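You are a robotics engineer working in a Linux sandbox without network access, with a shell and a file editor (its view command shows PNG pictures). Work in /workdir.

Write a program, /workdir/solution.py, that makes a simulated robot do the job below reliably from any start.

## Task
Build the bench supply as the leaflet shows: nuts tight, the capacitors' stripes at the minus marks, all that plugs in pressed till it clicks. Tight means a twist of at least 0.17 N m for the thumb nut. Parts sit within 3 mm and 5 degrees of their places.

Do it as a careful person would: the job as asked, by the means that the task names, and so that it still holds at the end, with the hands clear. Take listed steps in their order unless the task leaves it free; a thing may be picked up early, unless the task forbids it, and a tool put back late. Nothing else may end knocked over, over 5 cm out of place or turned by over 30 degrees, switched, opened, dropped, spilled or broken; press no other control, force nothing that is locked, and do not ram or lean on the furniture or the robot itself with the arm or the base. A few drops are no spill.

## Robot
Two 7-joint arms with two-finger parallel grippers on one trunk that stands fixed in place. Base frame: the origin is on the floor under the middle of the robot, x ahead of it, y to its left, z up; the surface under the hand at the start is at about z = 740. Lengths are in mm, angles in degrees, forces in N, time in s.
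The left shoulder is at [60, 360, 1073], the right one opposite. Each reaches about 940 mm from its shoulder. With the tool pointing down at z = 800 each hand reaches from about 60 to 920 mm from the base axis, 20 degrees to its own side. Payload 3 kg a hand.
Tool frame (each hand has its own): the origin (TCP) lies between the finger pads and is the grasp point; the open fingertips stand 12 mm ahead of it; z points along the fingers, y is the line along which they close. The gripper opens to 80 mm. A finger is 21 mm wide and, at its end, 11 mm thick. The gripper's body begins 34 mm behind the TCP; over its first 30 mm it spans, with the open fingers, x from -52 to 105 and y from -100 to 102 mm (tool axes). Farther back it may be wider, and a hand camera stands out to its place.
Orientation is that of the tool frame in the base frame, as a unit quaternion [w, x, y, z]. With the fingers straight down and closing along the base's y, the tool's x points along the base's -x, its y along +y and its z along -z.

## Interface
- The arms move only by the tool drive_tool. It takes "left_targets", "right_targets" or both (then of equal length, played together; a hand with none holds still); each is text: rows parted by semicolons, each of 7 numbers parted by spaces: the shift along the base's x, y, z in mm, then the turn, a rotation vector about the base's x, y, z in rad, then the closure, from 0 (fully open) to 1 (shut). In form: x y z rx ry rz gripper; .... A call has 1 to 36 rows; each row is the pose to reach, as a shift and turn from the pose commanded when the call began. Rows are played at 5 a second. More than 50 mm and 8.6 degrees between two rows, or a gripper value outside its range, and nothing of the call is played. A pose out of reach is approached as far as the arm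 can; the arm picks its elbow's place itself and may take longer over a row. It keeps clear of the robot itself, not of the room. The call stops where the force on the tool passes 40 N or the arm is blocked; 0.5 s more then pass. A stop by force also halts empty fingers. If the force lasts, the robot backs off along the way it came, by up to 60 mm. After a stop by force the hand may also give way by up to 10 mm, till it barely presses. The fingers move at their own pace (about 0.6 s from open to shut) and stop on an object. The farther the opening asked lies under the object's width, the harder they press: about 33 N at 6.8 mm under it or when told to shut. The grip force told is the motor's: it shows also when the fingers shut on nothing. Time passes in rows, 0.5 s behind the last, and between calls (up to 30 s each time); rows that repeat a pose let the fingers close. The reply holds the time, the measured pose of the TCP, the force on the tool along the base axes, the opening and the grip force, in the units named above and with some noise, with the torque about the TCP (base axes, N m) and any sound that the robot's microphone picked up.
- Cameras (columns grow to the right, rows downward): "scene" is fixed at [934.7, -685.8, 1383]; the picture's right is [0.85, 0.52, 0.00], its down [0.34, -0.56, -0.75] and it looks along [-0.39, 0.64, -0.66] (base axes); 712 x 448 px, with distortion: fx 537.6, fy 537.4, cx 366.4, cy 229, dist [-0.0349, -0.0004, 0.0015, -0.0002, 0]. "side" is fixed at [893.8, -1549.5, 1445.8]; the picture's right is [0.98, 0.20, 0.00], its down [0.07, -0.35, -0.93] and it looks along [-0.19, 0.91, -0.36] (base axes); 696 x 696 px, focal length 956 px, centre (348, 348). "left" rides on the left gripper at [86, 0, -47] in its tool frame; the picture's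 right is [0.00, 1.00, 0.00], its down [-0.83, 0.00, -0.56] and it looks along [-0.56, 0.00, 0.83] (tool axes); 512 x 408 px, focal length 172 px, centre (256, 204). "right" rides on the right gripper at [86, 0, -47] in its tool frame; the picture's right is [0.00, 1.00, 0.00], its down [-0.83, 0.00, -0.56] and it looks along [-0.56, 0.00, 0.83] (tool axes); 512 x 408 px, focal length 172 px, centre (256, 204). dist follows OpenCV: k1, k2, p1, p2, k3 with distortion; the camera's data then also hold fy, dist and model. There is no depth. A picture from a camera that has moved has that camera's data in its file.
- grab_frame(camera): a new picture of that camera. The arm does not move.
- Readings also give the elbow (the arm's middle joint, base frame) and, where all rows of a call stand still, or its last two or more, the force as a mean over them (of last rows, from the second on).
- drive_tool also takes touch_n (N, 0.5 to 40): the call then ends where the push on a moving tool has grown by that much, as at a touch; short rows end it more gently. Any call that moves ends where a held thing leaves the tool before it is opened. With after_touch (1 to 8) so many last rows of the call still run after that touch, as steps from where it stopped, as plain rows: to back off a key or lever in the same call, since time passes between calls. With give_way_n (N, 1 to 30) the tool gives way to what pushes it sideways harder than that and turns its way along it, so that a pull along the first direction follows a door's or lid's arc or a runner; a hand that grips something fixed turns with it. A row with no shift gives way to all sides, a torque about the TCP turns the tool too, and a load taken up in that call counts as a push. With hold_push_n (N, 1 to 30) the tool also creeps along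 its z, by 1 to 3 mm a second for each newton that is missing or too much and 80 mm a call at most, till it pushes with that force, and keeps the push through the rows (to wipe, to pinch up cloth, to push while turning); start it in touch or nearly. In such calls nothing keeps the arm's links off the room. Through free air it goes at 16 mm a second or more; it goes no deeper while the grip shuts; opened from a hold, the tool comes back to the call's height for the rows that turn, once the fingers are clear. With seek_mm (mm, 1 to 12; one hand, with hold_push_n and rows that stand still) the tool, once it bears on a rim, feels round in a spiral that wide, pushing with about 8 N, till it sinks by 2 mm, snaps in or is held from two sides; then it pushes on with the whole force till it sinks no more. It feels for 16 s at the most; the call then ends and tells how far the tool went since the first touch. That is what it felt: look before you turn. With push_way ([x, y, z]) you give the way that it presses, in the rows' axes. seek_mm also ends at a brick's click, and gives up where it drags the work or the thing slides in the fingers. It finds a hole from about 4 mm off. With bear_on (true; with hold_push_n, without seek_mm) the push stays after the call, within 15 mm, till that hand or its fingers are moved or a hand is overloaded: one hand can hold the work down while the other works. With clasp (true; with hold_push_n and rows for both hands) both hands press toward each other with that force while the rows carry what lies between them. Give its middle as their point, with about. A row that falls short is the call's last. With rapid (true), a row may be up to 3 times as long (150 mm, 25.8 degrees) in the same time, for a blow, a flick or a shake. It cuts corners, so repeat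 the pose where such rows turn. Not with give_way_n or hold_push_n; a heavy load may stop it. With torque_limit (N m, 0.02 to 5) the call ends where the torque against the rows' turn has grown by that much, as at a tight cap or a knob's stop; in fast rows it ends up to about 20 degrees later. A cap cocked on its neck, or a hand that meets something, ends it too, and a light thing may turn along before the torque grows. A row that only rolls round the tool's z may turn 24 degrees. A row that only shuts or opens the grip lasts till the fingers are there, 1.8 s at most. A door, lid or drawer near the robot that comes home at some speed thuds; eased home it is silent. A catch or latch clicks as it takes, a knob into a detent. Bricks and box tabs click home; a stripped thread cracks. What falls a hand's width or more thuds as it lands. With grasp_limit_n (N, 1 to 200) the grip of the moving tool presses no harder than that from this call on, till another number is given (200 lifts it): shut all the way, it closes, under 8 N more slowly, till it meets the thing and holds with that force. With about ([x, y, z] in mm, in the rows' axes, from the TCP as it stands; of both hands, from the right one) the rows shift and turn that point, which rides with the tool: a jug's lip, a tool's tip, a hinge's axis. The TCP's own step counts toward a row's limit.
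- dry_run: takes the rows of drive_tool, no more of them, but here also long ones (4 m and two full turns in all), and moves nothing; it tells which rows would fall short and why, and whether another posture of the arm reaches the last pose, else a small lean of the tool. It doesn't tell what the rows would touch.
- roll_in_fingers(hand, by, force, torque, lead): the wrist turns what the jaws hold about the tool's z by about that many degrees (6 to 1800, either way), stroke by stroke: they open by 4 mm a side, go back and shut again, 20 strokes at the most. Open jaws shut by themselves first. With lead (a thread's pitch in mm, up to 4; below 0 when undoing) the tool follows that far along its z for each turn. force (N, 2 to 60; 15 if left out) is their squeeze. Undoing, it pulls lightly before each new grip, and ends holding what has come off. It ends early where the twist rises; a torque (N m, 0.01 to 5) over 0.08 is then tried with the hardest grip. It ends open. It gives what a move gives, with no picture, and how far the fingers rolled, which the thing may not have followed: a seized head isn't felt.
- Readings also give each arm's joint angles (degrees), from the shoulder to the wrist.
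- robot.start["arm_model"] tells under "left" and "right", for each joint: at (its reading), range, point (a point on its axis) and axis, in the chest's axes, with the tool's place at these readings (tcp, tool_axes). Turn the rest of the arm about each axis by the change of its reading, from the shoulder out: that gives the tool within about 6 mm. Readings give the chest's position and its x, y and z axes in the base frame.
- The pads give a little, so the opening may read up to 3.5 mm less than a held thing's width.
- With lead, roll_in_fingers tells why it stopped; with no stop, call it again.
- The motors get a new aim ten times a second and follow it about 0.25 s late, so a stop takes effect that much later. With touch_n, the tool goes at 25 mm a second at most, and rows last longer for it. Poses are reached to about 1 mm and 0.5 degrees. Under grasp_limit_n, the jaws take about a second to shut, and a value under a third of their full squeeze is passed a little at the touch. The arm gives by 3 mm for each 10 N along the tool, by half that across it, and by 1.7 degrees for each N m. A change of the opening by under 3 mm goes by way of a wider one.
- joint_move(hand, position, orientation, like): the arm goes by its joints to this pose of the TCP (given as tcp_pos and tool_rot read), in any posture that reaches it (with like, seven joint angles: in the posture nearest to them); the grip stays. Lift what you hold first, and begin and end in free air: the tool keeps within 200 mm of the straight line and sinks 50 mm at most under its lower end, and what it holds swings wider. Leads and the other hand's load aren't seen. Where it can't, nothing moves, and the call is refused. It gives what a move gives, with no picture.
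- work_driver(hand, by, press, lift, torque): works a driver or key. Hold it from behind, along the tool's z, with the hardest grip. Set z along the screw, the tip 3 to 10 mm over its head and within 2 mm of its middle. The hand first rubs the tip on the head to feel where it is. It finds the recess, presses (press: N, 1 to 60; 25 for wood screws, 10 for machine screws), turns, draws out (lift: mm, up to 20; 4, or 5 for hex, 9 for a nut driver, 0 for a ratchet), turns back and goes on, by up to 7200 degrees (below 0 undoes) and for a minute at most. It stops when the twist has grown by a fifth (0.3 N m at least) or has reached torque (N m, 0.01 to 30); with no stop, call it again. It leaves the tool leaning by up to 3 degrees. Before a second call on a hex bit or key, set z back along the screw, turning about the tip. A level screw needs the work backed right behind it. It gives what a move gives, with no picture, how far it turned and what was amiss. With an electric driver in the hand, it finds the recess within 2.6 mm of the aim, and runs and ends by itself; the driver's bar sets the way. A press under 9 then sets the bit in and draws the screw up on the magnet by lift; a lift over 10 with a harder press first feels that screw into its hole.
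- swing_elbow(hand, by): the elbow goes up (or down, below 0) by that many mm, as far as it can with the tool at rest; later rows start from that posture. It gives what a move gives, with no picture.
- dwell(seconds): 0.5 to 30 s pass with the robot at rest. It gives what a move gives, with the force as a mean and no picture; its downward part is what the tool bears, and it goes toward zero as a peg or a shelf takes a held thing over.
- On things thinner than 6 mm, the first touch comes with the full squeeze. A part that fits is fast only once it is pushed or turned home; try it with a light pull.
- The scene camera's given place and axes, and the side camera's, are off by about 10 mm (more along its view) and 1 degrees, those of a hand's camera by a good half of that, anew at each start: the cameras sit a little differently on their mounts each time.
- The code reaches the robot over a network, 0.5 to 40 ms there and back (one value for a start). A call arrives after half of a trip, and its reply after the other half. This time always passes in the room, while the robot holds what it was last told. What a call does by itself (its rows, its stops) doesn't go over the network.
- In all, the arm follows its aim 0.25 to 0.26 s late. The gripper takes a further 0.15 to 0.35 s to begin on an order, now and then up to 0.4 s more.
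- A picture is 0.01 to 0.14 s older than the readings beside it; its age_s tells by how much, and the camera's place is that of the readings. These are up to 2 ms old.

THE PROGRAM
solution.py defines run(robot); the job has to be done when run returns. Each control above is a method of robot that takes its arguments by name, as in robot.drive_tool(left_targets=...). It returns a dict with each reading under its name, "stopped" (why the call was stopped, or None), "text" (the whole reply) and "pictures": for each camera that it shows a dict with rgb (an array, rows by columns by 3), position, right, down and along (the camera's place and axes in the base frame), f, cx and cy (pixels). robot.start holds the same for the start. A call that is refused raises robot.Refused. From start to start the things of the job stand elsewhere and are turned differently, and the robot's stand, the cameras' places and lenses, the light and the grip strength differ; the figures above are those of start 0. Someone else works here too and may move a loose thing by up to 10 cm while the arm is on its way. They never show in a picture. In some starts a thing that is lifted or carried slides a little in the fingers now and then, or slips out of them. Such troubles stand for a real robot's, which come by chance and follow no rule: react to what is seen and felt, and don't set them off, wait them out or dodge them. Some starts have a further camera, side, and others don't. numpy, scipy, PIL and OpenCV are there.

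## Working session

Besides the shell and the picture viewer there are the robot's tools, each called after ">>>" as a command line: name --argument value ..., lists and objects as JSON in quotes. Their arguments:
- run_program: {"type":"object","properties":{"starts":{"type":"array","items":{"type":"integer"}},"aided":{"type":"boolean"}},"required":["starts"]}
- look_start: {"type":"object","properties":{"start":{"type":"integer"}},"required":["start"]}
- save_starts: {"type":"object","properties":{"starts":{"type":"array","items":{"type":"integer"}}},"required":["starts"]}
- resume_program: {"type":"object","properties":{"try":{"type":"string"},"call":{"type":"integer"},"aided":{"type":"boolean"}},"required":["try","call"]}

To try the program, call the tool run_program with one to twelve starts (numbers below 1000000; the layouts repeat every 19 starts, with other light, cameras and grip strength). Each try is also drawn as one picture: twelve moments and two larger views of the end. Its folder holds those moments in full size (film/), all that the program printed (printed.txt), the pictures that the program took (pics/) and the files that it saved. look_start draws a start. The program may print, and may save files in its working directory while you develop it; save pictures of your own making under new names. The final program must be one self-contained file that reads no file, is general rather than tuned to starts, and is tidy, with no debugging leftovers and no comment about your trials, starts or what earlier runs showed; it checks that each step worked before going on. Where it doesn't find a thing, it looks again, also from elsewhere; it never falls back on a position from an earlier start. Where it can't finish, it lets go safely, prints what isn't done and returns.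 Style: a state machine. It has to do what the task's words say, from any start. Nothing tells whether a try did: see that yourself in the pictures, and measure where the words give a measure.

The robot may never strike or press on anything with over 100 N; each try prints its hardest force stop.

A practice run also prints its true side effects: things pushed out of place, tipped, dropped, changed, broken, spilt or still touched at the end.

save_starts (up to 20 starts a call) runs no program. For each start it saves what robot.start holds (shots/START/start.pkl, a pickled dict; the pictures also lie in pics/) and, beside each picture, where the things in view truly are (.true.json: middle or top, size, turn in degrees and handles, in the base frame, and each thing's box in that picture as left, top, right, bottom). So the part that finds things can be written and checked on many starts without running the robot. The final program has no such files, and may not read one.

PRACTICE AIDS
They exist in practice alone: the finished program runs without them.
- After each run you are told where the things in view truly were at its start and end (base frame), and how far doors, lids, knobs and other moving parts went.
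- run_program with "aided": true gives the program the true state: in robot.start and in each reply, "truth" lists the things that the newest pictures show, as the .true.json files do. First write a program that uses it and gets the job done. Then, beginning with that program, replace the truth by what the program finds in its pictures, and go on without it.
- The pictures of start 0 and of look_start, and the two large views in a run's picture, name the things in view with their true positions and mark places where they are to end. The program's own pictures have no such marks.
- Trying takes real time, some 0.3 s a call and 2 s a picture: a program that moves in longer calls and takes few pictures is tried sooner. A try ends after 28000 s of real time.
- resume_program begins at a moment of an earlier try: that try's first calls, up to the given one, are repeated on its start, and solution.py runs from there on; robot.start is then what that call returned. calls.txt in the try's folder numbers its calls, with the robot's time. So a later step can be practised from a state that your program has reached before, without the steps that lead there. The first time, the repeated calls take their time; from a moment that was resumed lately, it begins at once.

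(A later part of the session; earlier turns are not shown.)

```bash
cd /workdir; cp dev/solution_039.py solution.py; ls runs/040_start255 | head -30; grep -n -E "^(plan|!!|stock|END|>> (drag|locate|recover))" runs/040_start255/log.txt | cut -c1-260 | tail -60
```

```text
any_w053.pkl
any_w057.pkl
any_w061.pkl
any_w065.pkl
any_w070.pkl
any_w075.pkl
calls.txt
film
film.png
joints.txt
log.txt
pics
printed.txt
solution.py
st_042.pkl
st_058.pkl
st_074.pkl
st_090.pkl
st_106.pkl
st_122.pkl
st_174.pkl
st_225.pkl
st_276.pkl
st_297.pkl
st_319.pkl
st_337.pkl
st_353.pkl
st_370.pkl
st_391.pkl
st_520.pkl
44:stock [('chassis', '[591.0 -61.0 0.0 | yaw -50.0 tilt 0.0]'), ('board', '[576.2 186.8 12.0 | yaw -45.0 tilt 0.0]'), ('panel', '[724.0 18.6 0.0 | yaw 41.0 tilt 0.0]'), ('transformer', '[367.8 101.2 0.0 | yaw -50.0 tilt 0.0]'), ('clamp disc', '[410.2 25.4 0.0
48:plan spacer STACK left score 0.99 ease 1.00/1.00 w 14 skew 0 z 15 lean 0->0 bank 0 yaw -120->-120 open 26/26 cost 0.00 [530.3 124.3 0.0 | yaw -50.0 tilt 0.0] cpu 1
85:plan spacer STACK left score 0.97 ease 1.00/1.00 w 14 skew 0 z 15 lean 0->0 bank 0 yaw -150->-150 open 26/26 cost 0.00 [464.8 176.9 0.0 | yaw -50.0 tilt 0.0] cpu 0
124:plan transformer STACK left score 0.03 ease 1.00/0.14 w 58 skew 0 z 32 lean 0->0 bank 0 yaw -200->-240 open 70/70 cost 0.00 [367.8 101.2 0.0 | yaw -50.0 tilt 0.0] cpu 1
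161:plan board STACK left score 0.96 ease 1.00/1.00 w 20 skew 0 z 16 lean 0->0 bank 0 yaw -135->-140 open 32/32 cost 0.00 [576.2 186.8 12.0 | yaw -45.0 tilt 0.0] cpu 0
198:plan clamp disc STACK left score 0.99 ease 1.00/1.00 w 17 skew 0 z 16 lean 0->0 bank 0 yaw -150->-150 open 29/29 cost 0.00 [410.2 25.4 0.0 | yaw -50.0 tilt 0.0] cpu 0
235:plan thumb nut SCREW left score 0.99 ease 1.00/1.00 w 24 skew 0 z 16 lean 0->0 bank 0 yaw -170->-170 open 36/36 cost 0.00 [461.5 95.8 0.0 | yaw -50.0 tilt 0.0] cpu 1
309:plan thumb nut SCREW left score 0.98 ease 1.00/1.00 w 24 skew 0 z 16 lean 0->0 bank 0 yaw 10->10 open 36/36 cost 0.00 [426.2 140.0 0.0 | yaw -50.0 tilt 0.0] cpu 1
381:plan thumb nut SCREW left score 0.97 ease 1.00/1.00 w 24 skew 0 z 16 lean 0->0 bank 0 yaw -20->-20 open 36/36 cost 0.00 [390.1 168.4 0.0 | yaw -50.0 tilt 0.0] cpu 0
455:plan capacitor PLUG right score 0.93 ease 1.00/1.00 w 22 skew 0 z 27 lean 0->0 bank 0 yaw -25->-30 open 34/34 cost 0.00 [731.8 -286.2 11.0 | yaw -45.0 tilt 0.0] cpu 1
498:plan capacitor PLUG right score 0.60 ease 0.92/0.95 w 22 skew 0 z 39 lean -24->-24 bank 0 yaw 155->149 open 34/34 cost 0.24 [769.9 -324.6 11.0 | yaw -45.0 tilt 0.0] cpu 2
549:plan relay PLUG right score 0.98 ease 1.00/1.00 w 26 skew 0 z 17 lean 0->0 bank 0 yaw 135->129 open 38/38 cost 0.00 [750.0 -191.8 32.0 | yaw -45.1 tilt 0.0] cpu 0
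592:plan rectifier PLUG right score 0.97 ease 1.00/1.00 w 21 skew 0 z 15 lean 0->0 bank 0 yaw 135->129 open 33/33 cost 0.00 [693.7 -248.1 11.0 | yaw -45.0 tilt 0.0] cpu 0
631:plan fuse carrier PLUG right score 0.91 ease 1.00/1.00 w 16 skew 0 z 16 lean -10->-10 bank 0 yaw 105->100 open 28/28 cost 0.06 [786.2 -227.6 32.0 | yaw -45.1 tilt 0.0] cpu 0
671:plan heat sink PLUG right score 0.97 ease 1.00/1.00 w 50 skew 0 z 36 lean 0->0 bank 0 yaw 135->130 open 62/62 cost 0.00 [823.7 -265.0 32.0 | yaw -45.1 tilt 0.0] cpu 0
719:!! TROUBLE choose Trouble('there is no way to take the fan')
720:>> recover fan
722:>> locate fan
749:>> drag fan
767:!! TROUBLE drag Trouble('the fan could not be taken as it lay')
768:>> recover fan
770:>> locate fan
782:>> drag fan
800:!! TROUBLE drag Trouble('the fan could not be taken as it lay')
801:>> recover fan
803:>> locate fan
817:plan fan REST right score -0.81 ease 0.12/1.00 w 41 skew 0 z 6 lean -30->-30 bank -0 yaw 161->60 open 53/53 cost 0.38 [915.4 -217.5 7.2 | yaw 70.7 tilt 90.0] cpu 17
844:>> locate fan
858:plan fan REST right score 0.16 ease 0.97/1.00 w 41 skew 0 z 38 lean -46->36 bank -0 yaw 150->180 open 53/53 cost 0.40 [421.3 37.9 5.9 | yaw 150.5 tilt 90.0] cpu 7
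885:>> locate fan
899:plan fan STACK right score 0.95 ease 1.00/1.00 w 41 skew 0 z 36 lean 0->0 bank 0 yaw 0->130 open 53/53 cost 0.00 [433.0 132.1 0.0 | yaw -179.6 tilt 0.0] cpu 0
934:plan panel PLUG right score 0.97 ease 1.00/1.00 w 56 skew 0 z 48 lean 0->0 bank 0 yaw 131->40 open 68/68 cost 0.00 [724.0 18.6 0.0 | yaw 41.0 tilt 0.0] cpu 0
980:plan meter CLIP right score 0.92 ease 1.00/1.00 w 43 skew 0 z 32 lean 10->10 bank 0 yaw 43->40 open 55/55 cost 0.06 [803.8 -87.1 0.0 | yaw -47.3 tilt 0.0] cpu 0
1021:plan red knob CLIP right score 0.80 ease 1.00/1.00 w 20 skew 0 z 18 lean -24->-24 bank 0 yaw 210->210 open 32/32 cost 0.14 [826.4 -39.3 0.0 | yaw -50.0 tilt 0.0] cpu 1
1064:plan blue knob CLIP right score 0.82 ease 0.99/1.00 w 20 skew 0 z 18 lean -24->-24 bank 0 yaw 200->199 open 32/32 cost 0.14 [860.8 -107.4 0.0 | yaw -50.0 tilt 0.0] cpu 1
1108:END 0 []
```

```bash
cd /workdir; cat src/g_bench.py; cat src/i_job.py
```

```text
# ---------------------------------------------------------------- the bench

# What there is to find: the kind, how many, and how high above the bench they stand.
STOCK = ((BOARD, 1, 12), (PANEL, 1, 0), (RING, 1, 0), (DISC, 1, 0), (SINK, 1, 32), (RELAY, 1, 32),
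         (FUSE, 1, 32), (CAPACITOR, 2, 11), (RECTIFIER, 1, 11), (METER, 1, 0), (NUT, 3, 0), (SPACER, 2, 0),
         (FAN, 1, 0), (RED_KNOB, 1, 0), (BLUE_KNOB, 1, 0), (HIGH_RACK, 1, 0), (LOW_RACK, 1, 0), (TEST_RIG, 1, 0))
SURE = 0.5

# The rest of the hand in the tool frame: its middle, the camera and the wrist, and a bulge on either side.
HAND_BULK = (Box((24, 24), -40, -29.5), Box((56, 50), -90, -48, (60, 0)), Box((17, 50), -90, -53, (96.5, 0)),
             Box((110, 110), -260, -100))
BULGES = {side: (Ball(59.5, (0, y, -82.5)), Ball(55, (0, -y, -85))) for side, y in (("left", -55), ("right", 55))}
WRIST, STRAYS = Cylinder(58, -58, 132), (-33, 0, 33)
HAND_SKIN = np.vstack([solid.skin(14.0) for solid in HAND_BODY + HAND_BULK + BULGES["left"][:1] + BULGES["right"][:1]])
WRIST_SKIN = WRIST.skin(30.0)
HAND_CORNERS = HAND_SKIN[ConvexHull(HAND_SKIN).vertices]
CELL = 4.0
CELLS = np.stack(np.meshgrid(np.arange(0, 1400, CELL), np.arange(-900, 900, CELL), indexing="ij"), -1)


def cells_of(points):
    return tuple(np.rint((points[:, :2] - CELLS[0, 0]) / CELL).astype(int).clip(0, np.array(CELLS.shape[:2]) - 1).T)


def best_chassis(area, freedom=None):
    return surest([fit(CHASSIS, pose, area.views, freedom=freedom) for pose in area.candidates(CHASSIS, 0, 3)])


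def find_chassis(views):
    """The rough pose of the chassis, from single views that need not be exact."""
    for view in views:
        pose, share = best_chassis(Area([view], shift(550, 0, TABLE), (400, 600), 4.0), (20, 20, 20, 3, 3, 20))
        if share > 0.6:
            return placed(*pose[:2, 3], TABLE, yaw_of(pose))
    raise Trouble("the chassis is not to be seen")


def levelled(kind, pose):
    """The pose without a tilt that is too slight to be real."""
    if kind.span * math.radians(tilt_of(pose)) > 1.8:
        return pose
    x, y, z = carry(pose, kind.middle)
    if abs(z - kind.middle[2] - TABLE) < 2.5:
        z = TABLE + kind.middle[2]
    return placed(x, y, z, yaw_of(pose)) @ shift(*-kind.middle)


class Bench:
    """What is known of the things on the bench."""

    def __init__(self, chassis):
        self.chassis, self.things, self.leaflet = chassis, [chassis], None
        self.last_seen, self.holes, self.outline = {}, [], None

    def all(self, kind):
        return [thing for thing in self.things if thing.kind is kind]

    def loose(self, kind):
        return [thing for thing in self.all(kind) if thing.base is None]

    def others(self, thing):
        return [other for other in self.things if other is not thing]

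    def missing(self):
        return [kind for kind, count, _ in STOCK if kind not in FURNITURE and len(self.all(kind)) < count]

    def seat(self, step):
        return self.all(step.base)[0].pose @ step.seat

    def move(self, thing, pose):
        """Notes a new pose of the thing, and of all that is built on it."""
        for rider in self.things:
            if rider.base is thing:
                self.move(rider, pose @ inverse(thing.pose) @ rider.pose)
        thing.pose = pose

    def follow_chassis(self, view):
        """Notes where the view shows the chassis, sought round about if need be; tells whether it shows well."""
        chassis = self.chassis
        pose, share = fit(CHASSIS, chassis.pose, [view], self.others(chassis))
        if share < 0.6:
            for guess in Area([view], pose, (250, 200), 2.6).candidates(CHASSIS, 0, 4):
                self.move(chassis, guess)
                guess, better = fit(CHASSIS, guess, [view], self.others(chassis))
                if better > max(share + 0.15, 0.55):
                    pose, share = guess, better
        self.move(chassis, pose)
        return share > 0.48

    def lose(self, thing):
        self.things.remove(thing)
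        self.last_seen[thing.kind] = thing.pose

    def last_pose(self, kind):
        return self.last_seen.get(kind, self.chassis.pose)

    def take_stock(self, views):
        """Searches the views for all the parts. The bench is taken to reach as far as they stand."""
        areas = [Area(views, self.chassis.pose @ shift(60, 50), (470, 230), step) for step in (1.3, 2.6)]
        for kind, count, rest in STOCK:
            for pose, sureness in search(kind, rest, areas[kind.radius > 50], self.things):
                if len(self.all(kind)) < count and all(distance(pose, thing.pose) > 12 for thing in self.all(kind)):
                    if sureness > (0.25 if kind in FURNITURE else SURE):
                        self.things.append(Thing(kind, pose))
                    else:
                        self.last_seen.setdefault(kind, pose)
        self.things += [Thing(STAND, raised(board.pose, -12)) for board in self.all(BOARD)]
        self.outline = cv2.convexHull(self.obstacles()[:, :2].astype(np.float32))
        for thing in self.things[1:]:
            if not self.orient(thing, views, self.chassis.pose):
                self.lose(thing)

    def found(self, kind, pose, views):
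        """Notes a missing part at this pose; returns it, or None if the views do not tell its turn."""
        thing = Thing(kind, levelled(kind, min((pose @ flip for flip in kind.flips), key=tilt_of)))
        if not self.orient(thing, views, self.last_pose(kind)):
            return None
        self.things.append(thing)
        return thing

    def orient(self, thing, views, like):
        """Settles the turn that the outline leaves open, if the views tell it. Parts in a rack lie along it.

        A part that is the same from both sides is taken to be turned more or less like the given pose.
        """
        kind, others = thing.kind, self.others(thing)
        racks = [rack for rack in others if rack.kind in FURNITURE and upright(thing.pose) and kind.pins
                 and abs(rack.gap(thing.pose[None, :3, 3])[0]) < 2.5
                 and not (kind.period and abs(wrap(yaw_of(thing.pose) - yaw_of(rack.pose), 180)) > 10)]
        if racks:
            thing.pose = placed(*thing.pose[:2, 3], racks[0].skin()[:, 2].max(), yaw_of(racks[0].pose))
        if kind is CAPACITOR and racks:
            contrasts = [stripe_contrast(thing.pose @ turn("z", yaw), views, others) for yaw in (0, 180)]
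            thing.pose = thing.pose @ turn("z", 180 * np.argmax(contrasts))
            if np.ptp(contrasts) < 0.15:
                return False
        elif kind is CAPACITOR:
            thing.pose = turned_by_stripe(thing, views, others)
        elif kind is METER:
            thing.pose = turned_by_dial(thing, views, others)
        elif kind.period == 180 and thing.pose[:3, 0] @ like[:3, 0] < 0:
            thing.pose = thing.pose @ turn("z", 180)
        if racks and all(distance(thing.pose, hole.pose) > 5 for hole in self.holes):
            self.holes.append(Thing(kind, thing.pose))
        return True

    def obstacles(self, without=None):
        return np.vstack([thing.skin() for thing in self.others(without)])

    def before_leaflet(self, points):
        return ((points - self.leaflet[1]) @ self.leaflet[0]).min() if self.leaflet else math.inf

    def room(self, arm, tool, opening, obstacles, most):
        """How far the hand stays from the obstacles, the bench and the leaflet at this pose.

        What is lower than the fingertips does not count for the fingers.
        """
        corners = carry(tool, HAND_CORNERS)
        tips = carry(tool, [(x, y, 12) for x in (-10.5, 10.5) for y in (-opening / 2 - 11, opening / 2 + 11)])
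        gaps = [most if tips[:, 2].min() > TABLE + 1 else -most, corners[:, 2].min() - TABLE - 4,
                self.before_leaflet(np.vstack([corners, tips]))]
        wrists = [arm.wrist(tool, stray) for stray in STRAYS]
        pieces = [(fingers(opening), tool, tips[:, 2].min() - 1, 90),
                  (HAND_BODY + HAND_BULK + BULGES[arm.side], tool, corners[:, 2].min() - most, 230),
                  *[((WRIST,), wrist, wrist[2, 3] - 145 - most, 170) for wrist in wrists]]
        for solids, pose, lowest, span in pieces:
            points = obstacles[obstacles[:, 2] > lowest]
            points = carry(inverse(pose), points[(np.abs(points[:, :2] - pose[:2, 3]) < span).all(1)])
            gaps += [solid.gap(points).min() for solid in solids if len(points) and min(gaps) > -3]
        return float(min(gaps))

    def skyline(self, without):
        """For each of the CELLS, how high the things near it reach."""
        heights, points = np.full(CELLS.shape[:2], TABLE), self.obstacles(without)
        if self.leaflet:
            normal, point = self.leaflet
            heights = (point[2] - (CELLS - point[:2]) @ normal[:2] / normal[2]).clip(TABLE, TABLE + 300)
        np.maximum.at(heights, cells_of(points), points[:, 2])
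        return cv2.dilate(heights, cv2.getStructuringElement(cv2.MORPH_ELLIPSE, (7, 7)))

    def route(self, arm, goal, thing=None, held=None):
        """The rows that take the hand over all that is on its way. With a thing in it, it goes low and slowly."""
        stride, margin = (25, 18) if thing else (40, 22)
        openings = [arm.opening] if thing else np.linspace(arm.opening, 80 * (1 - arm.closure), 4)
        body = np.vstack([HAND_SKIN, *[finger.skin(8.0) for opening in openings for finger in fingers(round(opening))]]
                         + ([carry(held, thing.kind.skin)] if thing else []))
        rows, skyline, needs = [arm.pose] + arm.line(arm.pose, goal, stride), self.skyline(thing), []
        for row in rows:
            points = np.vstack([carry(row, body)] + [carry(arm.wrist(row, stray), WRIST_SKIN) for stray in STRAYS])
            rise = margin + (skyline[cells_of(points)] - points[:, 2]).max()
            needs.append(row[2, 3] + (rise if thing else max(rise, 0)))
        needs = np.r_[arm.pose[2, 3], maximum_filter1d(needs, 3), goal[2, 3]]
        heights = np.minimum(np.maximum.accumulate(needs), np.maximum.accumulate(needs[::-1])[::-1])
        marks = [arm.pose, *[raised(row, z - row[2, 3]) for row, z in zip(rows, heights[1:])], goal]
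        return [between(start, end, share) for start, end in zip(marks, marks[1:])
                for share in np.linspace(0, 1, math.ceil(distance(start, end) / (1.2 * stride) + 0.001) + 1)[1:]]

    def inside(self, point):
        """How far the point is inside the outline of the bench."""
        return cv2.pointPolygonTest(self.outline, point[:2].tolist(), True)

    def places(self, spacing):
        """A grid of points on the bench, and how far inside its outline each is."""
        spots = itertools.product(range(-600, 700, spacing), range(-240, 400, spacing), [0])
        grid = carry(self.chassis.pose, list(spots))
        return grid, np.array([self.inside(point) for point in grid])

    def free_spots(self, without):
        """The places on the bench that have the most room around them."""
        grid, inside = self.places(12)
        gaps = np.minimum(KDTree(self.obstacles(without)[:, :2]).query(grid[:, :2])[0], 1.5 * inside + 20)
        gaps = np.minimum(gaps, [self.before_leaflet(point) - 30 for point in grid])
        return grid[apart(grid, gaps, 80, 3)]

    def hiding_places(self, kind):
        """Where to look for a missing part: where it was last, then farther and farther from there."""
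        first = np.r_[carry(self.last_pose(kind), kind.middle)[:2], TABLE]
        grid, inside = self.places(120)
        away = np.linalg.norm(grid - first, axis=1)
        return [first] + [grid[i] for i in np.argsort(away) if inside[i] > -45 and away[i] > 50]


# ---------------------------------------------------------------- the job

# Where each hand's camera looks from, in the chassis's frame: x, y, z, yaw from that frame's y, and lean.
VIEWPOINTS = {
    "right": ((190, 60, 190, -90, 0), (200, 90, 200, -50, 10), (230, -80, 250, 0, 0), (250, -210, 170, 0, 0),
              (170, -70, 210, 0, 25), (50, 20, 220, 0, -15), (100, -40, 190, 60, 0), (200, 130, 200, 140, -15),
              (310, 100, 210, 140, -25)),
    "left": ((-230, -120, 250, 0, 0), (-255, -130, 170, 0, 0), (-145, -72, 190, 0, 25), (-5, -60, 190, 0, 0),
             (-60, 90, 220, 0, -20), (-195, 50, 170, 0, 0), (-275, 30, 190, -60, 0), (-145, 10, 190, -90, 0),
             (-145, 110, 190, -130, 0))}
MOST_SETBACKS = 20
TIGHT = 0.25
# How far above its seat a part may still be when it has gone in.
SEATED = {Fixing.RACK: 1.5, Fixing.STACK: 1.5, Fixing.SCREW: 8, Fixing.CLIP: 6, Fixing.PLUG: -math.inf}


class State(Enum):
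    SURVEY = "survey"
    CHOOSE = "choose"
    LOCATE = "locate"
    DRAG = "drag"
    PICK = "pick"
    CARRY = "carry"
    INSERT = "insert"
    FASTEN = "fasten"
    RELEASE = "release"
    PRESS = "press"
    CHECK = "check"
    MEND = "mend"
    RECOVER = "recover"
    LET_GO = "let_go"
    FINISH = "finish"
    DONE = "done"


class Job:
    """The state machine. Each state is a method that returns the next state or raises Trouble."""

    def __init__(self, robot):
        self.robot, self.sounds = robot, []
        self.arms = [Arm(robot, side, self.sounds) for side in ("right", "left")]
        self.todo, self.blocked, self.plugged, self.setbacks = leaflet_steps(), [], [], 0
        self.bench = self.plan = self.located = None

    @property
    def arm(self):
        """The arm in use; the other one waits at its home."""
        return self.arms[0]

    def run(self):
        state = State.SURVEY
        while state is not State.DONE:
            try:
                state = getattr(self, state.value)()
            except (Trouble, self.robot.Refused) as trouble:
                print(f"{state.value}: {trouble}")
                if isinstance(trouble, Slip):
                    self.part_is_loose()
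                self.setbacks += 1
                state = {State.RECOVER: State.LET_GO, State.LET_GO: State.FINISH,
                         State.FINISH: State.DONE}.get(state, State.RECOVER)

    # -------- states

    def survey(self):
        """Finds the chassis, then looks all round it with each hand, which also calibrates the cameras."""
        glimpses = [] if self.setbacks else [arm.view(self.robot.start) for arm in self.arms]
        self.arms[1].swing(self.arms[1].home, HOME_POSTURE)
        self.unwind()
        bench = Bench(Thing(CHASSIS, find_chassis(itertools.chain(glimpses, self.overviews()))))
        views, points = [], []
        for arm in self.arms:
            self.use(arm)
            own = [self.look_from(bench.chassis.pose, *viewpoint) for viewpoint in VIEWPOINTS[arm.side]]
            points.append(self.calibrate(own, bench.chassis))
            views += own
        bench.chassis.pose = fit(CHASSIS, bench.chassis.pose, views)[0]
        bench.leaflet = find_leaflet(np.vstack(points), bench.chassis.pose[:3, 3])
        bench.take_stock(views)
< truncated lines 302-440 >
...ntry - 4, SEATED[step.fixing] + 6)
            if self.grips() and (seated() or deep):
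                if step.base is BOARD:
                    arm.press(16, 12)  # A socket may click before the part is fully home.
                return State.FASTEN if step.fixing is Fixing.SCREW else State.RELEASE
        raise Trouble(f"the {step.kind.name} did not go in")

    def fasten(self):
        """Spins the nut down with a light grip, stroke by stroke, then tightens it with a hard one."""
        arm, seat = self.arm, self.bench.seat(self.plan.step)
        height, snug = np.clip(self.height(), 0, 7), False
        seat[:2, 3] = (arm.pose @ arm.held)[:2, 3]
        self.plan.thing.pose, arm.held = seat, None
        for _ in range(20):
            start = shift(*seat[:3, 3] + (height + 23) * UP) @ pointing_down(0)
            start = start @ turn("z", -arm.easy_yaw(start) - 140)
            arm.set_opening(33)
            if not arm.drive(arm.line(arm.pose, start, turning=22), rapid=True):
                raise Trouble("the hand cannot turn round the nut")
            arm.set_opening(0, grasp_limit_n=200 if snug else 12)
            if not self.grips():
                raise Trouble("the nut is not on its stud")
            angles = np.arange(2, 61, 2) if snug else np.arange(22, 287, 22)
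            arm.drive([arm.pose @ shift(z=a / 360) @ turn("z", a) for a in angles], torque_limit=TIGHT if snug else 0.1)
            resisted = "torque grew" in arm.text
            if snug and resisted:
                return State.RELEASE
            height, snug = max(height - angles[-1] / 360, 0), resisted
        raise Trouble("the nut does not get tight")

    def release(self):
        """Lets go and draws the hand up; from under the top of a part that was held by its leg, first back."""
        arm, plan, step = self.arm, self.plan, self.plan.step
        plan.thing.pose = arm.pose @ arm.held if step.fixing is Fixing.REST else self.bench.seat(step)
        self.open_and_rise(plan.end.opening, 40 * (step.kind in HANDLES and plan.grasp.tumbled))
        if step.detour:
            self.setbacks += 1
            self.bench.lose(plan.thing)
            return State.CHOOSE
        return State.PRESS if step.clicks else State.CHECK

    def press(self):
        """Pushes the part home, if it has not been heard to click yet."""
        self.push_home(self.plan.thing, lambda: self.open_catches() < 0)
        return State.CHECK

    def check(self):
        """Looks whether the part sits where it should, unless a click or a tight thread has told so."""
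        step, thing = self.plan.step, self.plan.thing
        if step.clicks and "snap" not in self.sounds:
            raise Trouble(f"the {thing.kind.name} has not clicked")
        if (step.fixing is Fixing.STACK or "pop" in self.sounds) and not self.seen_in_place(thing, step):
            raise Trouble(f"the {thing.kind.name} is not seen in its place")
        return self.tick_off(thing)

    def mend(self):
        """A catch has let go: pushes on what is plugged in, the latest first. What has come out is built in anew."""
        for step, thing in self.plugged[::-1]:
            if all(rider.base is not thing for rider in self.bench.things) and not self.seen_in_place(thing, step):
                self.plugged.remove((step, thing))
                self.todo.insert(0, step)
                self.bench.lose(thing)
                break
            if self.push_home(thing, lambda: self.open_catches() <= 0):
                break
        else:
            print("not done: a catch has let go and has not clicked again")
        self.sounds.clear()
        return State.CHOOSE

    def recover(self):
        """After trouble, a part in the hand is tried once more and then put aside; any other is looked for anew."""
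        arm, plan = self.arm, self.plan
        if plan is None:
            return State.CHOOSE
        if arm.held is None or not self.grips():
            return State.LET_GO
        plan.failures += 1
        if plan.failures > 1:
            planner = Planner(self.bench, self.arms, plan.thing, plan.step)
            aside = not plan.step.detour and planner.put_down(arm, plan.grasp)
            if not aside:
                return State.LET_GO
            self.plan, self.located = aside, plan.thing
        arm.glide(raised(arm.pose, 8), stride=3, touch_n=15)
        return State.CARRY

    def let_go(self):
        """Sets down what may be in the hand, and notes the part as one to look for."""
        arm = self.arm
        if arm.held is not None and self.grips():
            arm.glide(raised(arm.pose, TABLE + 10 - arm.pose[2, 3]), stride=3, touch_n=4)
        self.part_is_loose()
        self.bench.lose(self.plan.thing)
        self.open_and_rise(self.plan.pick.opening)
        return State.CHOOSE

    def finish(self):
        """Tells what is not done, and takes the hand away."""
        for step in self.todo:
            print(f"not done: step {step.number}, the {step.kind.name}")
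        self.park()
        return State.DONE

    # -------- keeping track

    def tick_off(self, thing):
        step = self.todo.pop(0)
        thing.base = self.bench.all(step.base)[0]
        self.plugged += [(step, thing)] * step.clicks
        self.located, self.blocked, self.setbacks = None, [], 0
        self.sounds[:] = ["pop"] * (self.open_catches() + step.clicks)
        return State.CHOOSE

    def part_is_loose(self):
        if self.arm.held is not None:
            self.plan.thing.pose, self.arm.held = self.arm.pose @ self.arm.held, None

    def sits(self, pose, step):
        """Whether a part at this pose is in the seat of the step."""
        seat = self.bench.seat(step)
        askew = 0 if step.any_turn else wrap(yaw_of(pose) - yaw_of(seat), step.kind.period or 360)
        return distance(pose, seat) < 2.8 and tilt_of(pose) < 3 and abs(askew) < 4.5

    def goal(self):
        """The tool's pose at which the part in hand sits in its seat."""
        return self.bench.seat(self.plan.step) @ inverse(self.arm.held)

    def height(self):
        """How far the part in hand is above its seat."""
        return self.arm.pose[2, 3] - self.goal()[2, 3]

    def open_catches(self):
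        """How many more catches have been heard to let go than to take, since the last step was done."""
        return self.sounds.count("pop") - self.sounds.count("snap")

    def grips(self):
        grasp = self.plan.grasp
        return self.arm.closure == 1 and -grasp.slack < self.arm.opening - grasp.width < 3

    # -------- moving

    def use(self, arm):
        """Only one arm is over the bench at a time."""
        if arm is not self.arm:
            self.park()
            self.arms = self.arms[::-1]
            arm.swing(arm.ready, READY_POSTURE)

    def park(self):
        self.travel(self.arm.ready)
        self.arm.swing(self.arm.home, HOME_POSTURE)

    def unwind(self):
        """Takes the hand high over the bench, and the joints to the middle of their ranges."""
        self.travel(self.arm.ready)
        self.arm.swing(self.arm.ready, READY_POSTURE)

    def travel(self, goal):
        arm = self.arm
        load = () if arm.held is None else (self.plan.thing, arm.held)
        rows = self.bench.route(arm, goal, *load) if self.bench else arm.line(arm.pose, goal)
        if not arm.drive(rows + rows[-1:]):
            raise Trouble("the arm was stopped on its way")

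    def touch(self, arm, tool):
        """Brings the shut fingertips to just above this pose."""
        self.use(arm)
        arm.closure = 1.0
        self.travel(raised(tool, 20))
        arm.glide(raised(tool, 6), stride=5, touch_n=4)

    def push_home(self, thing, latched):
        """Pushes on the thing, harder and harder, till latched says that it is enough; tells whether it does."""
        found = not latched() and Planner(self.bench, self.arms, thing, None).push()
        if found:
            arm, tool = found
            self.touch(arm, tool)
            for force in (4, 9, 15):
                if not latched():
                    arm.press(force, arm.pose[2, 3] - tool[2, 3] + 2 + force / 2)
            arm.glide(raised(arm.pose, 30), stride=10)
        return latched()

    def open_and_rise(self, opening, back=0):
        arm = self.arm
        arm.held = None
        arm.set_opening(opening)
        if back:
            arm.glide(arm.pose @ shift(z=-back), stride=5, touch_n=5)
        arm.glide(drawn_back(arm.pose, 10), stride=5)
        arm.glide(drawn_back(arm.pose, 30))

    def feasible(self, plans):
        """A list with the first of the plans that the arm can really follow, or an empty one."""
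        tried = []
        for plan in plans:
            end = self.bench.seat(plan.step) @ plan.grasp.pose
            if (any(distance(plan.approach, pose) < 6 and angle(plan.approach, pose) < 12 for pose in self.blocked)
                    or any(angle(plan.approach, a) < 5 and angle(end, b) < 60 for a, b in tried)):
                continue
            tried.append((plan.approach, end))
            over, above = raised(plan.approach, 70), raised(end, 70)
            way = [over, plan.approach, over, above, end]
            self.use(plan.arm)
            if distance(self.arm.pose, self.arm.ready) > 20 and not self.arm.reaches(way):
                self.unwind()
            if self.arm.reaches(way):
                return [plan]
            if len(tried) > 25:
                break
        return []

    # -------- looking

    def look_from(self, frame, x, y, z, yaw, lean):
        """A picture with the camera at this place in the frame, facing yaw from the frame's y."""
        self.arm.glide(frame @ shift(x, y, z) @ pointing_down(90 + yaw, lean) @ shift(*-CAMERA))
        return self.arm.look()

    def overviews(self):
        """Pictures from high above the bench, one after the other."""
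        for y, yaw in itertools.product((0, -200, 200), (-45, -90)):
            yield self.look_from(shift(z=TABLE), 450, y, 330, yaw, 0)

    def look_round(self, target, kind):
        """Up to four pictures of the target from all round, high enough to clear a part of this kind."""
        choices = [(arm, viewpoints(self.bench, arm, target, 42 + 1.5 * min(kind.span, 35))) for arm in self.arms]
        arm, tools = max(choices, key=lambda choice: min(len(choice[1]), 13))
        self.use(arm)
        tools = [tools[i] for i in sorted({int(share * len(tools)) for share in (0.1, 0.37, 0.63, 0.9)}) if tools]
        if tools and arm.stance(arm.pose)[3] > np.mean([arm.stance(tool)[3] for tool in tools]):
            tools.reverse()
        arm.closure, views = 0.0, []
        for tool in tools:
            arm.drive(self.bench.route(arm, tool) + [tool])
            views.append(arm.look())
        return views or [arm.look()]

    def sighting(self, kind, target):
        """How sure it is that the part lies about the target, its pose there, and the views that show it."""
        bench, views = self.bench, self.look_round(target, kind)
        pose, sureness = find_anyhow(kind, views, target, 90, bench.things, bench.last_pose(kind))
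        middle = carry(pose, kind.middle)
        if bench.before_leaflet(carry(pose, kind.skin)) < -5:
            return 0.0, pose, views
        if sureness > 0.3 and (sureness < 0.65 or np.linalg.norm((middle - target)[:2]) > 35):
            views = self.look_round(middle - 10 * UP, kind)
            pose, sureness = find_anyhow(kind, views, middle, 30, bench.things, pose)
        return sureness, pose, views

    def seen_in_place(self, thing, step):
        """Whether the part shows in its seat: from where the hand is or, failing that, from all round."""
        def shows(views, least):
            pose, sureness = judge(thing.kind, thing.pose, views, self.bench.others(thing))
            return sureness > least and self.sits(pose, step)

        return (shows([self.arm.look()], 0.55)
                or shows(self.look_round(carry(thing.pose, thing.kind.middle), thing.kind), 0.4))

    def calibrate(self, views, chassis):
        """Learns the mount and the colour cast of the camera in use; returns the points found on the way."""
        arm = self.arm
        for view in views:
            view.remount(np.eye(4))
            view.bench_colour = np.zeros(3)
        mount, points = calibrate(views)
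        for view in views:
            view.remount(mount)
        chassis.pose, share = best_chassis(Area(views, chassis.pose, (190, 140), 2.6))
        if share < 0.5:
            raise Trouble("the chassis is not seen well")
        arm.mount = mount @ refine_mount(views, chassis)
        for view in views:
            view.remount(arm.mount)
        around = np.vstack([rectangle((300 + gap, 190 + gap), 0)[:, :3] for gap in (0, 20, 40)])
        arm.bench_colour = np.median(colour_of(carry(chassis.pose, around), views, [chassis])[0], axis=0)
        for view in views:
            view.bench_colour = arm.bench_colour
        return points

    def check_hold(self, view):
        """Sees whether the part has slid or turned in the fingers. After setbacks a fainter sight of it will do."""
        arm, plan, thing = self.arm, self.plan, self.plan.thing
        if not self.grips():
            raise Slip(f"the {thing.kind.name} is no longer in the fingers")
        others, believed = self.bench.others(thing), arm.pose @ arm.held
        down = arm.pose[:3, :3] @ -plan.approach[2, :3]
        sight = carry(believed, thing.kind.middle) - view.eye
        end_on = sight @ down > 0.93 * np.linalg.norm(sight)
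        slid = [shift(*slide * down) @ believed for slide in ((0,) if end_on else (0, 3, 6))]
        pose, share = surest(fit(thing.kind, pose, [view], others, (0.3, 0.3, 2, 0, 0, 0), reaches=(3, 2, 1.5))
                             for pose in slid)
        slide = (pose - believed)[:3, 3] @ down
        pose = shift(*slide * down) @ believed if abs(slide) > 1.5 else believed
        turned, better = fit(thing.kind, pose, [view], others, (2, 0.3, 2, 0, 4, 2), arm.pose, reaches=(4, 3, 2, 1.5))
        thing.pose = turned if better > share + (0 if plan.grasp.tumbled else 0.2) else pose
        arm.held = inverse(arm.pose) @ thing.pose
        if max(share, better) < 0.39 - 0.04 * self.setbacks and not plan.step.detour:
            plan.failures += 1
            raise Trouble(f"the {thing.kind.name} has turned in the fingers")

    def check_base(self, view):
        """Sees where the chassis stands now, and the board or panel on it if the part is to go there."""
        bench, arm = self.bench, self.arm
        if not bench.follow_chassis(view):
            arm.glide(raised(arm.pose, 70), stride=20)
            bench.follow_chassis(arm.look())
        base = bench.all(self.plan.step.base)[0]
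        if base is not bench.chassis:
            bench.move(base, fit(base.kind, base.pose, [view], bench.others(base), (1, 1, 0, 0, 0, 0.6))[0])


def run(robot):
    Job(robot).run()
```

```bash
cd /workdir; ls -l --time-style=full-iso runs/040_start255 | awk '{print $7,$9}' | sort | sed -n '1,3p;$p'; ls -ld --time-style=full-iso runs/038_start232 runs/038_start243 runs/039_start244 runs/039_start255 runs/040_start255; uptime; nproc; sed -n 78,175p src/i_job.py; sed -n 719,820p runs/040_start255/log.txt | cut -c1-220
```

```text
 
00:00:00.000000000 calls.txt
00:00:00.000000000 film.png
06:13:49.809026038 film
drwxr-xr-x 4 agent agent 4096 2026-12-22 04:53:03.317243689 +0000 runs/038_start232
drwxr-xr-x 4 agent agent 4096 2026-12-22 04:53:18.697242998 +0000 runs/038_start243
drwxr-xr-x 4 agent agent 4096 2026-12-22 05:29:52.533144475 +0000 runs/039_start244
drwxr-xr-x 4 agent agent 4096 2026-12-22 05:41:04.649114291 +0000 runs/039_start255
drwxr-xr-x 4 agent agent 4096 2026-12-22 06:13:49.861026036 +0000 runs/040_start255
 06:16:08 up 13:44,  0 users,  load average: 0.17, 0.09, 0.13
2
        bench.leaflet = find_leaflet(np.vstack(points), bench.chassis.pose[:3, 3])
        bench.take_stock(views)
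        self.bench = bench
        return State.CHOOSE

    def choose(self):
        """Plans the next step. A part that has tumbled, or is awkward to bring in one go, is first put aside."""
        self.plan = None
        if self.open_catches() > 0 and self.setbacks <= MOST_SETBACKS:
            return State.MEND
        if not self.todo or self.setbacks > MOST_SETBACKS:
            return State.FINISH
        if self.bench is None:
            return State.SURVEY
        if self.bench.missing():
            return State.LOCATE
        step = self.todo[0]
        things = self.bench.loose(step.kind)
        if self.located in things:
            things = [self.located]
            if step.fixing is Fixing.STACK and self.sits(self.located.pose, step):
                return self.tick_off(self.located)
        planners = [Planner(self.bench, self.arms, thing, step) for thing in things]
        plans = self.feasible(best_first(entry for planner in planners for entry in planner.direct()))
        if not plans or plans[0].score < 0.4:
            plans += self.feasible(planners[0].roundabout())
        if not plans and self.located in things:
            plans = self.feasible(planners[0].rescue())
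        if not plans:
            self.blocked = []
            if self.located in things:
                return State.DRAG
            self.bench.lose(things[0])
            raise Trouble(f"there is no way to take the {step.kind.name}")
        self.plan = max(plans, key=lambda plan: plan.score)
        return State.PICK

    def locate(self):
        """Looks for a part that has been moved or has fallen, from all round each place where it may be.

        The more places it is not in, the more a doubtful sighting counts.
        """
        kind, sightings = self.bench.missing()[0], []
        for searched, target in enumerate(self.bench.hiding_places(kind)):
            sightings = sorted([*sightings, self.sighting(kind, target)], key=lambda sighting: sighting[0])
            if sightings[-1][0] > max(SURE - 0.025 * searched, 0.43):
                self.located = self.bench.found(kind, *sightings.pop()[1:])
                if self.located:
                    return State.CHOOSE
        print(f"the {kind.name} is not to be found")
        return State.FINISH

    def drag(self):
        """Drags a part that the fingers cannot get round into the open, under the shut fingertips."""
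        thing = self.located
        found = Planner(self.bench, self.arms, thing, None).drag()
        if found:
            arm, tool, way = found
            self.touch(arm, tool)
            strokes = round(np.linalg.norm(way) / 10)
            for stroke in range(strokes):
                arm.press(4, 3 if stroke else 12)
                bearing = raised(arm.pose, -1.3)
                if not arm.glide(bearing, shift(*way / strokes) @ bearing, stride=3, touch_n=12):
                    break
            arm.glide(raised(arm.pose, 30), stride=10)
        self.bench.lose(thing)
        raise Trouble(f"the {thing.kind.name} could not be taken as it lay")

    def pick(self):
        """Looks at the part from close by, takes it and lifts it. What pulls back at the hand is not the part alone."""
        plan, thing = self.plan, self.plan.thing
        self.use(plan.arm)
        arm = self.arm
        arm.closure = closure_for(plan.pick.opening)
        self.travel(drawn_back(plan.approach, 45))
        if thing is not self.located:
            pose, sureness = judge(thing.kind, thing.pose, [arm.look()], self.bench.others(thing))
            if sureness < 0.3:
                raise Trouble(f"the {thing.kind.name} is no longer where it was")
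            thing.pose = pose
        if not all(any(arm.glide(drawn_back(plan.approach, height), stride=stride, touch_n=5) for _ in range(2))
                   for height, stride in ((4, 8), (0, 3))):
            self.blocked.append(plan.approach)
            raise Trouble(f"something is in the way to the {thing.kind.name}")
        arm.set_opening(0, grasp_limit_n=200)
        if not self.grips():
            raise Trouble(f"the fingers did not get the {thing.kind.name}")
        taken, (x, _, z) = arm.pose, (inverse(arm.pose) @ plan.approach)[:3, 3]
        arm.held = shift(x, 0, z) @ inverse(plan.grasp.pose)
        lifted = arm.glide(raised(taken, 8 + thing.kind.pins * upright(thing.pose)), stride=5, touch_n=15)
        if not lifted or arm.moment > 0.25 or arm.force > (8 if thing.kind is RING else 3.7):
            arm.held = None
            arm.glide(taken, stride=3, touch_n=10)
            self.blocked.append(plan.approach)
            raise Trouble(f"the {thing.kind.name} did not come free")
        return State.CARRY

!! TROUBLE choose Trouble('there is no way to take the fan')
>> recover fan
>> choose fan
>> locate fan
   #394 t=764 drive r n=20 last=[274.3, -129.3, -201.3]  -> 874.1 -149.3 53.7 F[-0.4, -0.3, 0.1] M[0.02, 0.04, 0.0] op 79.8 g 0 
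   look w053_right
   #396 t=767 drive r n=9 last=[2.9, -28.3, 17.2]  -> 877.4 -177.4 70.7 F[0.0, 0.0, -0.1] M[0.01, -0.03, -0.03] op 79.8 g 0 
   look w054_right
   #398 t=769 drive r n=8 last=[-3.9, -20.0, 0.2]  -> 873.5 -197.4 71.6 F[-0.1, 0.0, 0.2] M[-0.01, 0.02, -0.02] op 79.8 g 0 
   look w055_right
   #400 t=771 drive r n=8 last=[3.5, -19.7, -0.7]  -> 877.0 -216.8 71.2 F[-0.2, 0.4, 0.8] M[-0.02, -0.03, 0.0] op 79.8 g 0 
   look w056_right
judge anyhow fan ['w053', 'w054', 'w055', 'w056'] [ 931. -197.  740.] 90 [931.1 -196.0 43.3 | yaw -90.0 tilt 180.0] [ 931. -196.  763.] 0.53 cpu 8
   #402 t=780 drive r n=4 last=[-0.1, 1.1, 12.5]  -> 876.2 -215.9 82.7 F[0.6, 0.4, -0.1] M[0.01, 0.02, 0.0] op 79.8 g 0 
   look w057_right
   #404 t=782 drive r n=8 last=[-2.8, 19.9, 1.0]  -> 873.1 -196.4 82.8 F[0.6, 0.1, 0.4] M[0.0, -0.01, 0.01] op 79.8 g 0 
   look w058_right
   #406 t=785 drive r n=8 last=[3.8, 20.2, 0.9]  -> 878.3 -175.7 84.8 F[0.4, 0.0, 0.8] M[0.02, 0.01, -0.01] op 79.8 g 0 
   look w059_right
   #408 t=787 drive r n=9 last=[-3.9, 27.4, -18.4]  -> 873.7 -149.2 67.2 F[0.3, 0.0, -0.9] M[0.02, 0.01, -0.02] op 79.8 g 0 
   look w060_right
judge anyhow fan ['w057', 'w058', 'w059', 'w060'] [ 931. -196.  763.] 30 [930.9 -196.9 41.6 | yaw -108.4 tilt 180.0] [ 931. -197.  761.] 0.68 cpu 8
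judge located fan [930.9 -196.9 0.0 | yaw -26.5 tilt 0.0]
>> choose fan
   #409 dry_run {} right hand would fall short: row 3 (row 3: joint 2, 7 at its end (1 is at the shoulder); short by 19.0 mm and 0.0 degrees; another posture of the arm reaches the last pose)
   #410 t=801 drive r n=20 last=[-273.7, 129.2, 187.8]  -> 598.7 -19.6 253.3 F[0.0, -0.5, -0.9] M[-0.04, 0.01, 0.0] op 79.8 g 0 
   #411 t=801 joint r n=1 last=[] {'position': [600.0, -20.0, 995.0], 'orientation': [5.886030295369092e-17, -0.27563735581699916, 0.9612616959383189, 1.6877920276336408e-17], 'like': [32, 20, 0, 103, 0, 57, 0]} -> 600.1
   #411 dry_run {} right hand would fall short: row 5 (row 5: joint 2, 7 at its end (1 is at the shoulder); short by 20.0 mm and 0.0 degrees; another posture of the arm reaches the last pose)
   #411 dry_run {} right hand would fall short: row 5 (row 5: joint 2, 7 at its end (1 is at the shoulder); short by 20.0 mm and 0.0 degrees; another posture of the arm reaches the last pose)
   #411 dry_run {} right hand would fall short: row 5 (row 5: joint 2, 7 at its end (1 is at the shoulder); short by 20.0 mm and 0.0 degrees; another posture of the arm reaches the last pose)
>> drag fan
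   #412 t=808 drive r n=26 last=[330.8, -176.8, -178.2]  -> 930.4 -196.3 75.8 F[0.1, -0.2, 0.3] M[-0.01, -0.01, -0.02] op 0.0 g 24 
   #413 t=810 drive r n=5 last=[0.5, -0.6, -13.1] {'touch_n': 4} -> 930.9 -196.9 64.1 F[-0.3, -0.7, -0.1] M[0.03, 0.04, -0.02] op 0.0 g 24 
   #414 t=812 drive r n=10 last=[0.0, 0.0, -12.0] {'touch_n': 4} -> 930.9 -196.6 56.8 F[-0.9, -0.4, 2.3] M[-0.01, -0.03, 0.01] op 0.0 g 24 stopped in row 9 (right hand): the force on the tool changed by as much as was as
   #415 t=814 drive r n=7 last=[-10.0, 0.0, -1.3] {'touch_n': 12} -> 922.4 -197.0 57.9 F[1.3, 0.7, 5.9] M[-0.02, -0.02, 0.01] op 0.0 g 24 
   #416 t=815 drive r n=4 last=[0.0, 0.0, -3.0] {'touch_n': 4} -> 922.3 -197.3 57.9 F[1.5, 1.7, 9.7] M[-0.03, 0.02, -0.01] op 0.0 g 24 
   #417 t=817 drive r n=7 last=[-10.0, 0.0, -1.3] {'touch_n': 12} -> 912.5 -196.3 58.0 F[-1.4, 2.2, 11.5] M[-0.12, 0.03, -0.03] op 0.0 g 23 
   #418 t=819 drive r n=4 last=[0.0, 0.0, -3.0] {'touch_n': 4} -> 912.3 -196.1 57.9 F[-1.3, 1.6, 13.3] M[-0.16, 0.05, 0.0] op 0.0 g 23 
   #419 t=821 drive r n=7 last=[-10.0, 0.0, -1.3] {'touch_n': 12} -> 901.9 -195.9 55.3 F[-4.8, 1.2, 14.7] M[-0.12, 0.06, -0.03] op 0.0 g 24 
   #420 t=822 drive r n=4 last=[0.0, 0.0, -3.0] {'touch_n': 4} -> 902.3 -195.1 55.4 F[-5.1, 2.6, 17.3] M[-0.2, 0.01, -0.01] op 0.0 g 24 
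   #421 t=824 drive r n=7 last=[-10.0, 0.0, -1.3] {'touch_n': 12} -> 891.3 -197.2 42.4 F[0.3, 0.0, 0.0] M[0.0, 0.0, -0.02] op 0.0 g 24 
   #422 t=825 drive r n=4 last=[0.0, 0.0, -3.0] {'touch_n': 4} -> 890.8 -197.4 39.2 F[0.6, 0.6, 0.0] M[0.0, 0.01, 0.02] op 0.0 g 23 
   #423 t=827 drive r n=7 last=[-10.0, 0.0, -1.3] {'touch_n': 12} -> 880.9 -197.1 38.0 F[0.0, -0.7, 0.1] M[0.02, 0.01, 0.01] op 0.0 g 24 
   #424 t=828 drive r n=4 last=[0.0, 0.0, -3.0] {'touch_n': 4} -> 880.8 -197.1 35.0 F[-0.4, 0.5, 0.3] M[0.03, -0.01, -0.01] op 0.0 g 24 
   #425 t=830 drive r n=7 last=[-10.0, 0.0, -1.3] {'touch_n': 12} -> 871.0 -197.4 34.1 F[-0.3, 0.7, -0.4] M[0.0, -0.03, 0.0] op 0.0 g 23 
   #426 t=832 drive r n=4 last=[0.0, 0.0, -3.0] {'touch_n': 4} -> 870.8 -197.4 30.9 F[0.4, 0.9, 0.2] M[0.02, 0.0, 0.0] op 0.0 g 23 
   #427 t=834 drive r n=7 last=[-10.0, 0.0, -1.3] {'touch_n': 12} -> 861.3 -197.7 29.1 F[0.2, 0.0, 0.2] M[0.02, -0.02, 0.05] op 0.0 g 23 
   #428 t=835 drive r n=6 last=[0.0, 0.0, 30.0]  -> 861.3 -198.2 59.3 F[0.1, -0.1, -1.0] M[-0.02, -0.01, 0.01] op 0.0 g 23 
!! TROUBLE drag Trouble('the fan could not be taken as it lay')
>> recover fan
>> choose fan
>> locate fan
   #429 t=837 drive r n=6 last=[15.3, -18.5, 11.6]  -> 877.2 -216.5 70.9 F[0.2, 0.7, 0.9] M[-0.04, 0.0, -0.02] op 80.2 g 0 
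   look w061_right
   #431 t=839 drive r n=8 last=[-4.1, 19.6, 0.0]  -> 872.6 -196.7 71.0 F[-0.6, 1.1, -0.3] M[0.0, 0.01, -0.01] op 80.2 g 0 
   look w062_right
   #433 t=841 drive r n=8 last=[4.0, 19.5, -0.1]  -> 876.5 -177.1 71.0 F[0.8, 0.2, -0.6] M[0.04, 0.03, -0.04] op 80.2 g 0 
   look w063_right
   #435 t=844 drive r n=9 last=[-2.4, 27.8, -17.4]  -> 873.7 -149.4 53.3 F[0.1, -0.3, 1.0] M[0.0, -0.02, 0.0] op 80.2 g 0 
   look w064_right
judge anyhow fan ['w061', 'w062', 'w063', 'w064'] [ 931. -197.  740.] 90 [921.2 -218.8 7.0 | yaw -109.0 tilt 90.0] [ 928. -199.  747.] 0.88 cpu 8
judge located fan [947.3 -206.1 7.0 | yaw 161.0 tilt 90.0]
>> choose fan
>> drag fan
   #437 t=856 drive r n=12 last=[36.0, -45.2, -4.6]  -> 910.7 -193.8 48.7 F[0.5, 0.3, 0.2] M[-0.02, 0.05, 0.0] op 0.0 g 24 
   #438 t=857 drive r n=5 last=[-1.0, -0.8, -14.0] {'touch_n': 4} -> 908.6 -195.0 34.6 F[-0.9, 0.0, -0.7] M[0.0, -0.01, 0.0] op 0.0 g 24 
   #439 t=859 drive r n=10 last=[0.0, 0.0, -12.0] {'touch_n': 4} -> 910.1 -195.4 27.6 F[0.4, -0.3, 1.4] M[-0.01, 0.01, -0.01] op 0.0 g 23 stopped in row 9 (right hand): the force on the tool changed by as much as was ask
   #440 t=861 drive r n=7 last=[-9.7, 2.6, -1.3] {'touch_n': 12} -> 899.8 -192.3 26.3 F[-0.9, 0.5, 1.5] M[-0.02, -0.01, 0.02] op 0.0 g 24 
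   #441 t=863 drive r n=4 last=[0.0, 0.0, -3.0] {'touch_n': 4} -> 899.8 -192.3 26.3 F[-1.4, 0.0, 4.8] M[-0.11, 0.04, -0.05] op 0.0 g 23 
   #442 t=865 drive r n=7 last=[-9.7, 2.6, -1.3] {'touch_n': 12} -> 890.5 -189.3 21.1 F[0.1, 0.2, 0.3] M[0.01, 0.02, 0.02] op 0.0 g 23 
   #443 t=866 drive r n=4 last=[0.0, 0.0, -3.0] {'touch_n': 4} -> 890.2 -189.8 19.7 F[0.5, 1.0, 3.3] M[0.01, -0.06, 0.01] op 0.0 g 24 
   #444 t=868 drive r n=7 last=[-9.7, 2.6, -1.3] {'touch_n': 12} -> 880.1 -187.5 19.5 F[1.3, 0.9, 2.9] M[-0.21, 0.14, 0.16] op 0.0 g 23 
   #445 t=869 drive r n=4 last=[0.0, 0.0, -3.0] {'touch_n': 4} -> 880.1 -187.5 19.5 F[-0.9, 1.0, 1.8] M[-0.1, 0.0, -0.04] op 0.0 g 24 stopped in row 4 (right hand): the force on the tool changed by as much as was asked; 
   #446 t=871 drive r n=7 last=[-9.7, 2.6, -1.3] {'touch_n': 12} -> 870.8 -185.0 19.5 F[3.0, -1.1, 2.9] M[-0.16, 0.23, 0.11] op 0.0 g 23 
   #447 t=872 drive r n=4 last=[0.0, 0.0, -3.0] {'touch_n': 4} -> 870.2 -184.8 19.6 F[0.2, 0.2, 2.0] M[-0.02, 0.11, 0.02] op 0.0 g 23 stopped in row 4 (right hand): the force on the tool changed by as much as was asked; 
   #448 t=874 drive r n=7 last=[-9.7, 2.6, -1.3] {'touch_n': 12} -> 861.3 -182.5 19.7 F[1.7, -0.9, 4.2] M[-0.24, 0.14, 0.1] op 0.0 g 24 
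   #449 t=875 drive r n=4 last=[0.0, 0.0, -3.0] {'touch_n': 4} -> 860.9 -182.3 19.6 F[0.1, 0.6, 0.1] M[0.03, 0.01, -0.01] op 0.0 g 23 stopped in row 2 (right hand): the force on the tool changed by as much as was asked; 
   #450 t=877 drive r n=7 last=[-9.7, 2.6, -1.3] {'touch_n': 12} -> 851.5 -179.0 19.8 F[-0.1, -1.6, 2.3] M[-0.21, 0.11, 0.07] op 0.0 g 23 
   #451 t=879 drive r n=4 last=[0.0, 0.0, -3.0] {'touch_n': 4} -> 851.2 -179.1 19.6 F[0.4, -0.6, -0.1] M[-0.01, 0.02, 0.01] op 0.0 g 23 stopped in row 4 (right hand): the force on the tool changed by as much as was asked
   #452 t=881 drive r n=7 last=[-9.7, 2.6, -1.3] {'touch_n': 12} -> 841.6 -177.8 19.6 F[1.9, -1.2, 3.0] M[-0.21, 0.1, 0.13] op 0.0 g 24 
   #453 t=882 drive r n=6 last=[0.0, 0.0, 30.0]  -> 841.1 -177.6 47.9 F[0.2, 0.4, -0.1] M[0.01, -0.01, 0.0] op 0.0 g 24 
!! TROUBLE drag Trouble('the fan could not be taken as it lay')
>> recover fan
>> choose fan
>> locate fan
   #454 t=884 drive r n=6 last=[32.5, -41.6, 23.0]  -> 872.7 -219.0 71.6 F[0.3, -0.5, 0.6] M[-0.01, 0.0, -0.01] op 80.3 g 0 
   look w065_right
   #456 t=886 drive r n=8 last=[-2.5, 19.5, -0.7]  -> 871.6 -199.8 70.6 F[-0.1, -0.7, 0.6] M[0.0, -0.01, -0.01] op 80.3 g 0 
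   look w066_right
   #458 t=889 drive r n=8 last=[2.0, 20.1, 0.3]  -> 873.5 -179.5 69.6 F[-0.4, -0.4, 0.1] M[0.05, -0.03, -0.02] op 80.3 g 0 
   look w067_right
   #460 t=891 drive r n=9 last=[-2.4, 27.7, -16.0]  -> 870.9 -150.3 54.6 F[0.2, 0.4, 0.5] M[0.0, 0.01, 0.04] op 80.3 g 0 
   look w068_right
judge anyhow fan ['w065', 'w066', 'w067', 'w068'] [ 928. -199.  740.] 90 [915.4 -217.5 7.2 | yaw -109.3 tilt 90.0] [ 922. -198.  747.] 0.90 cpu 8
judge located fan [915.4 -217.5 7.2 | yaw 70.7 tilt 90.0]
>> choose fan
   #461 dry_run {} every row is in reach
   #461 dry_run {} every row is in reach
plan fan REST right score -0.81 ease 0.12/1.00 w 41 skew 0 z 6 lean -30->-30 bank -0 yaw 161->60 open 53/53 cost 0.38 [915.4 -217.5 7.2 | yaw 70.7 tilt 90.0] cpu 17
>> pick fan
   #462 t=918 drive r n=8 last=[37.1, -42.9, 13.6]  -> 908.8 -193.4 68.3 F[-0.4, -0.1, -0.7] M[-0.01, 0.02, 0.0] op 53.0 g 0 
   #463 t=921 drive r n=8 last=[-0.8, 0.2, -41.1] {'touch_n': 5} -> 907.9 -193.7 28.1 F[-0.1, -0.2, 0.2] M[0.0, 0.0, -0.01] op 53.0 g 0 
```

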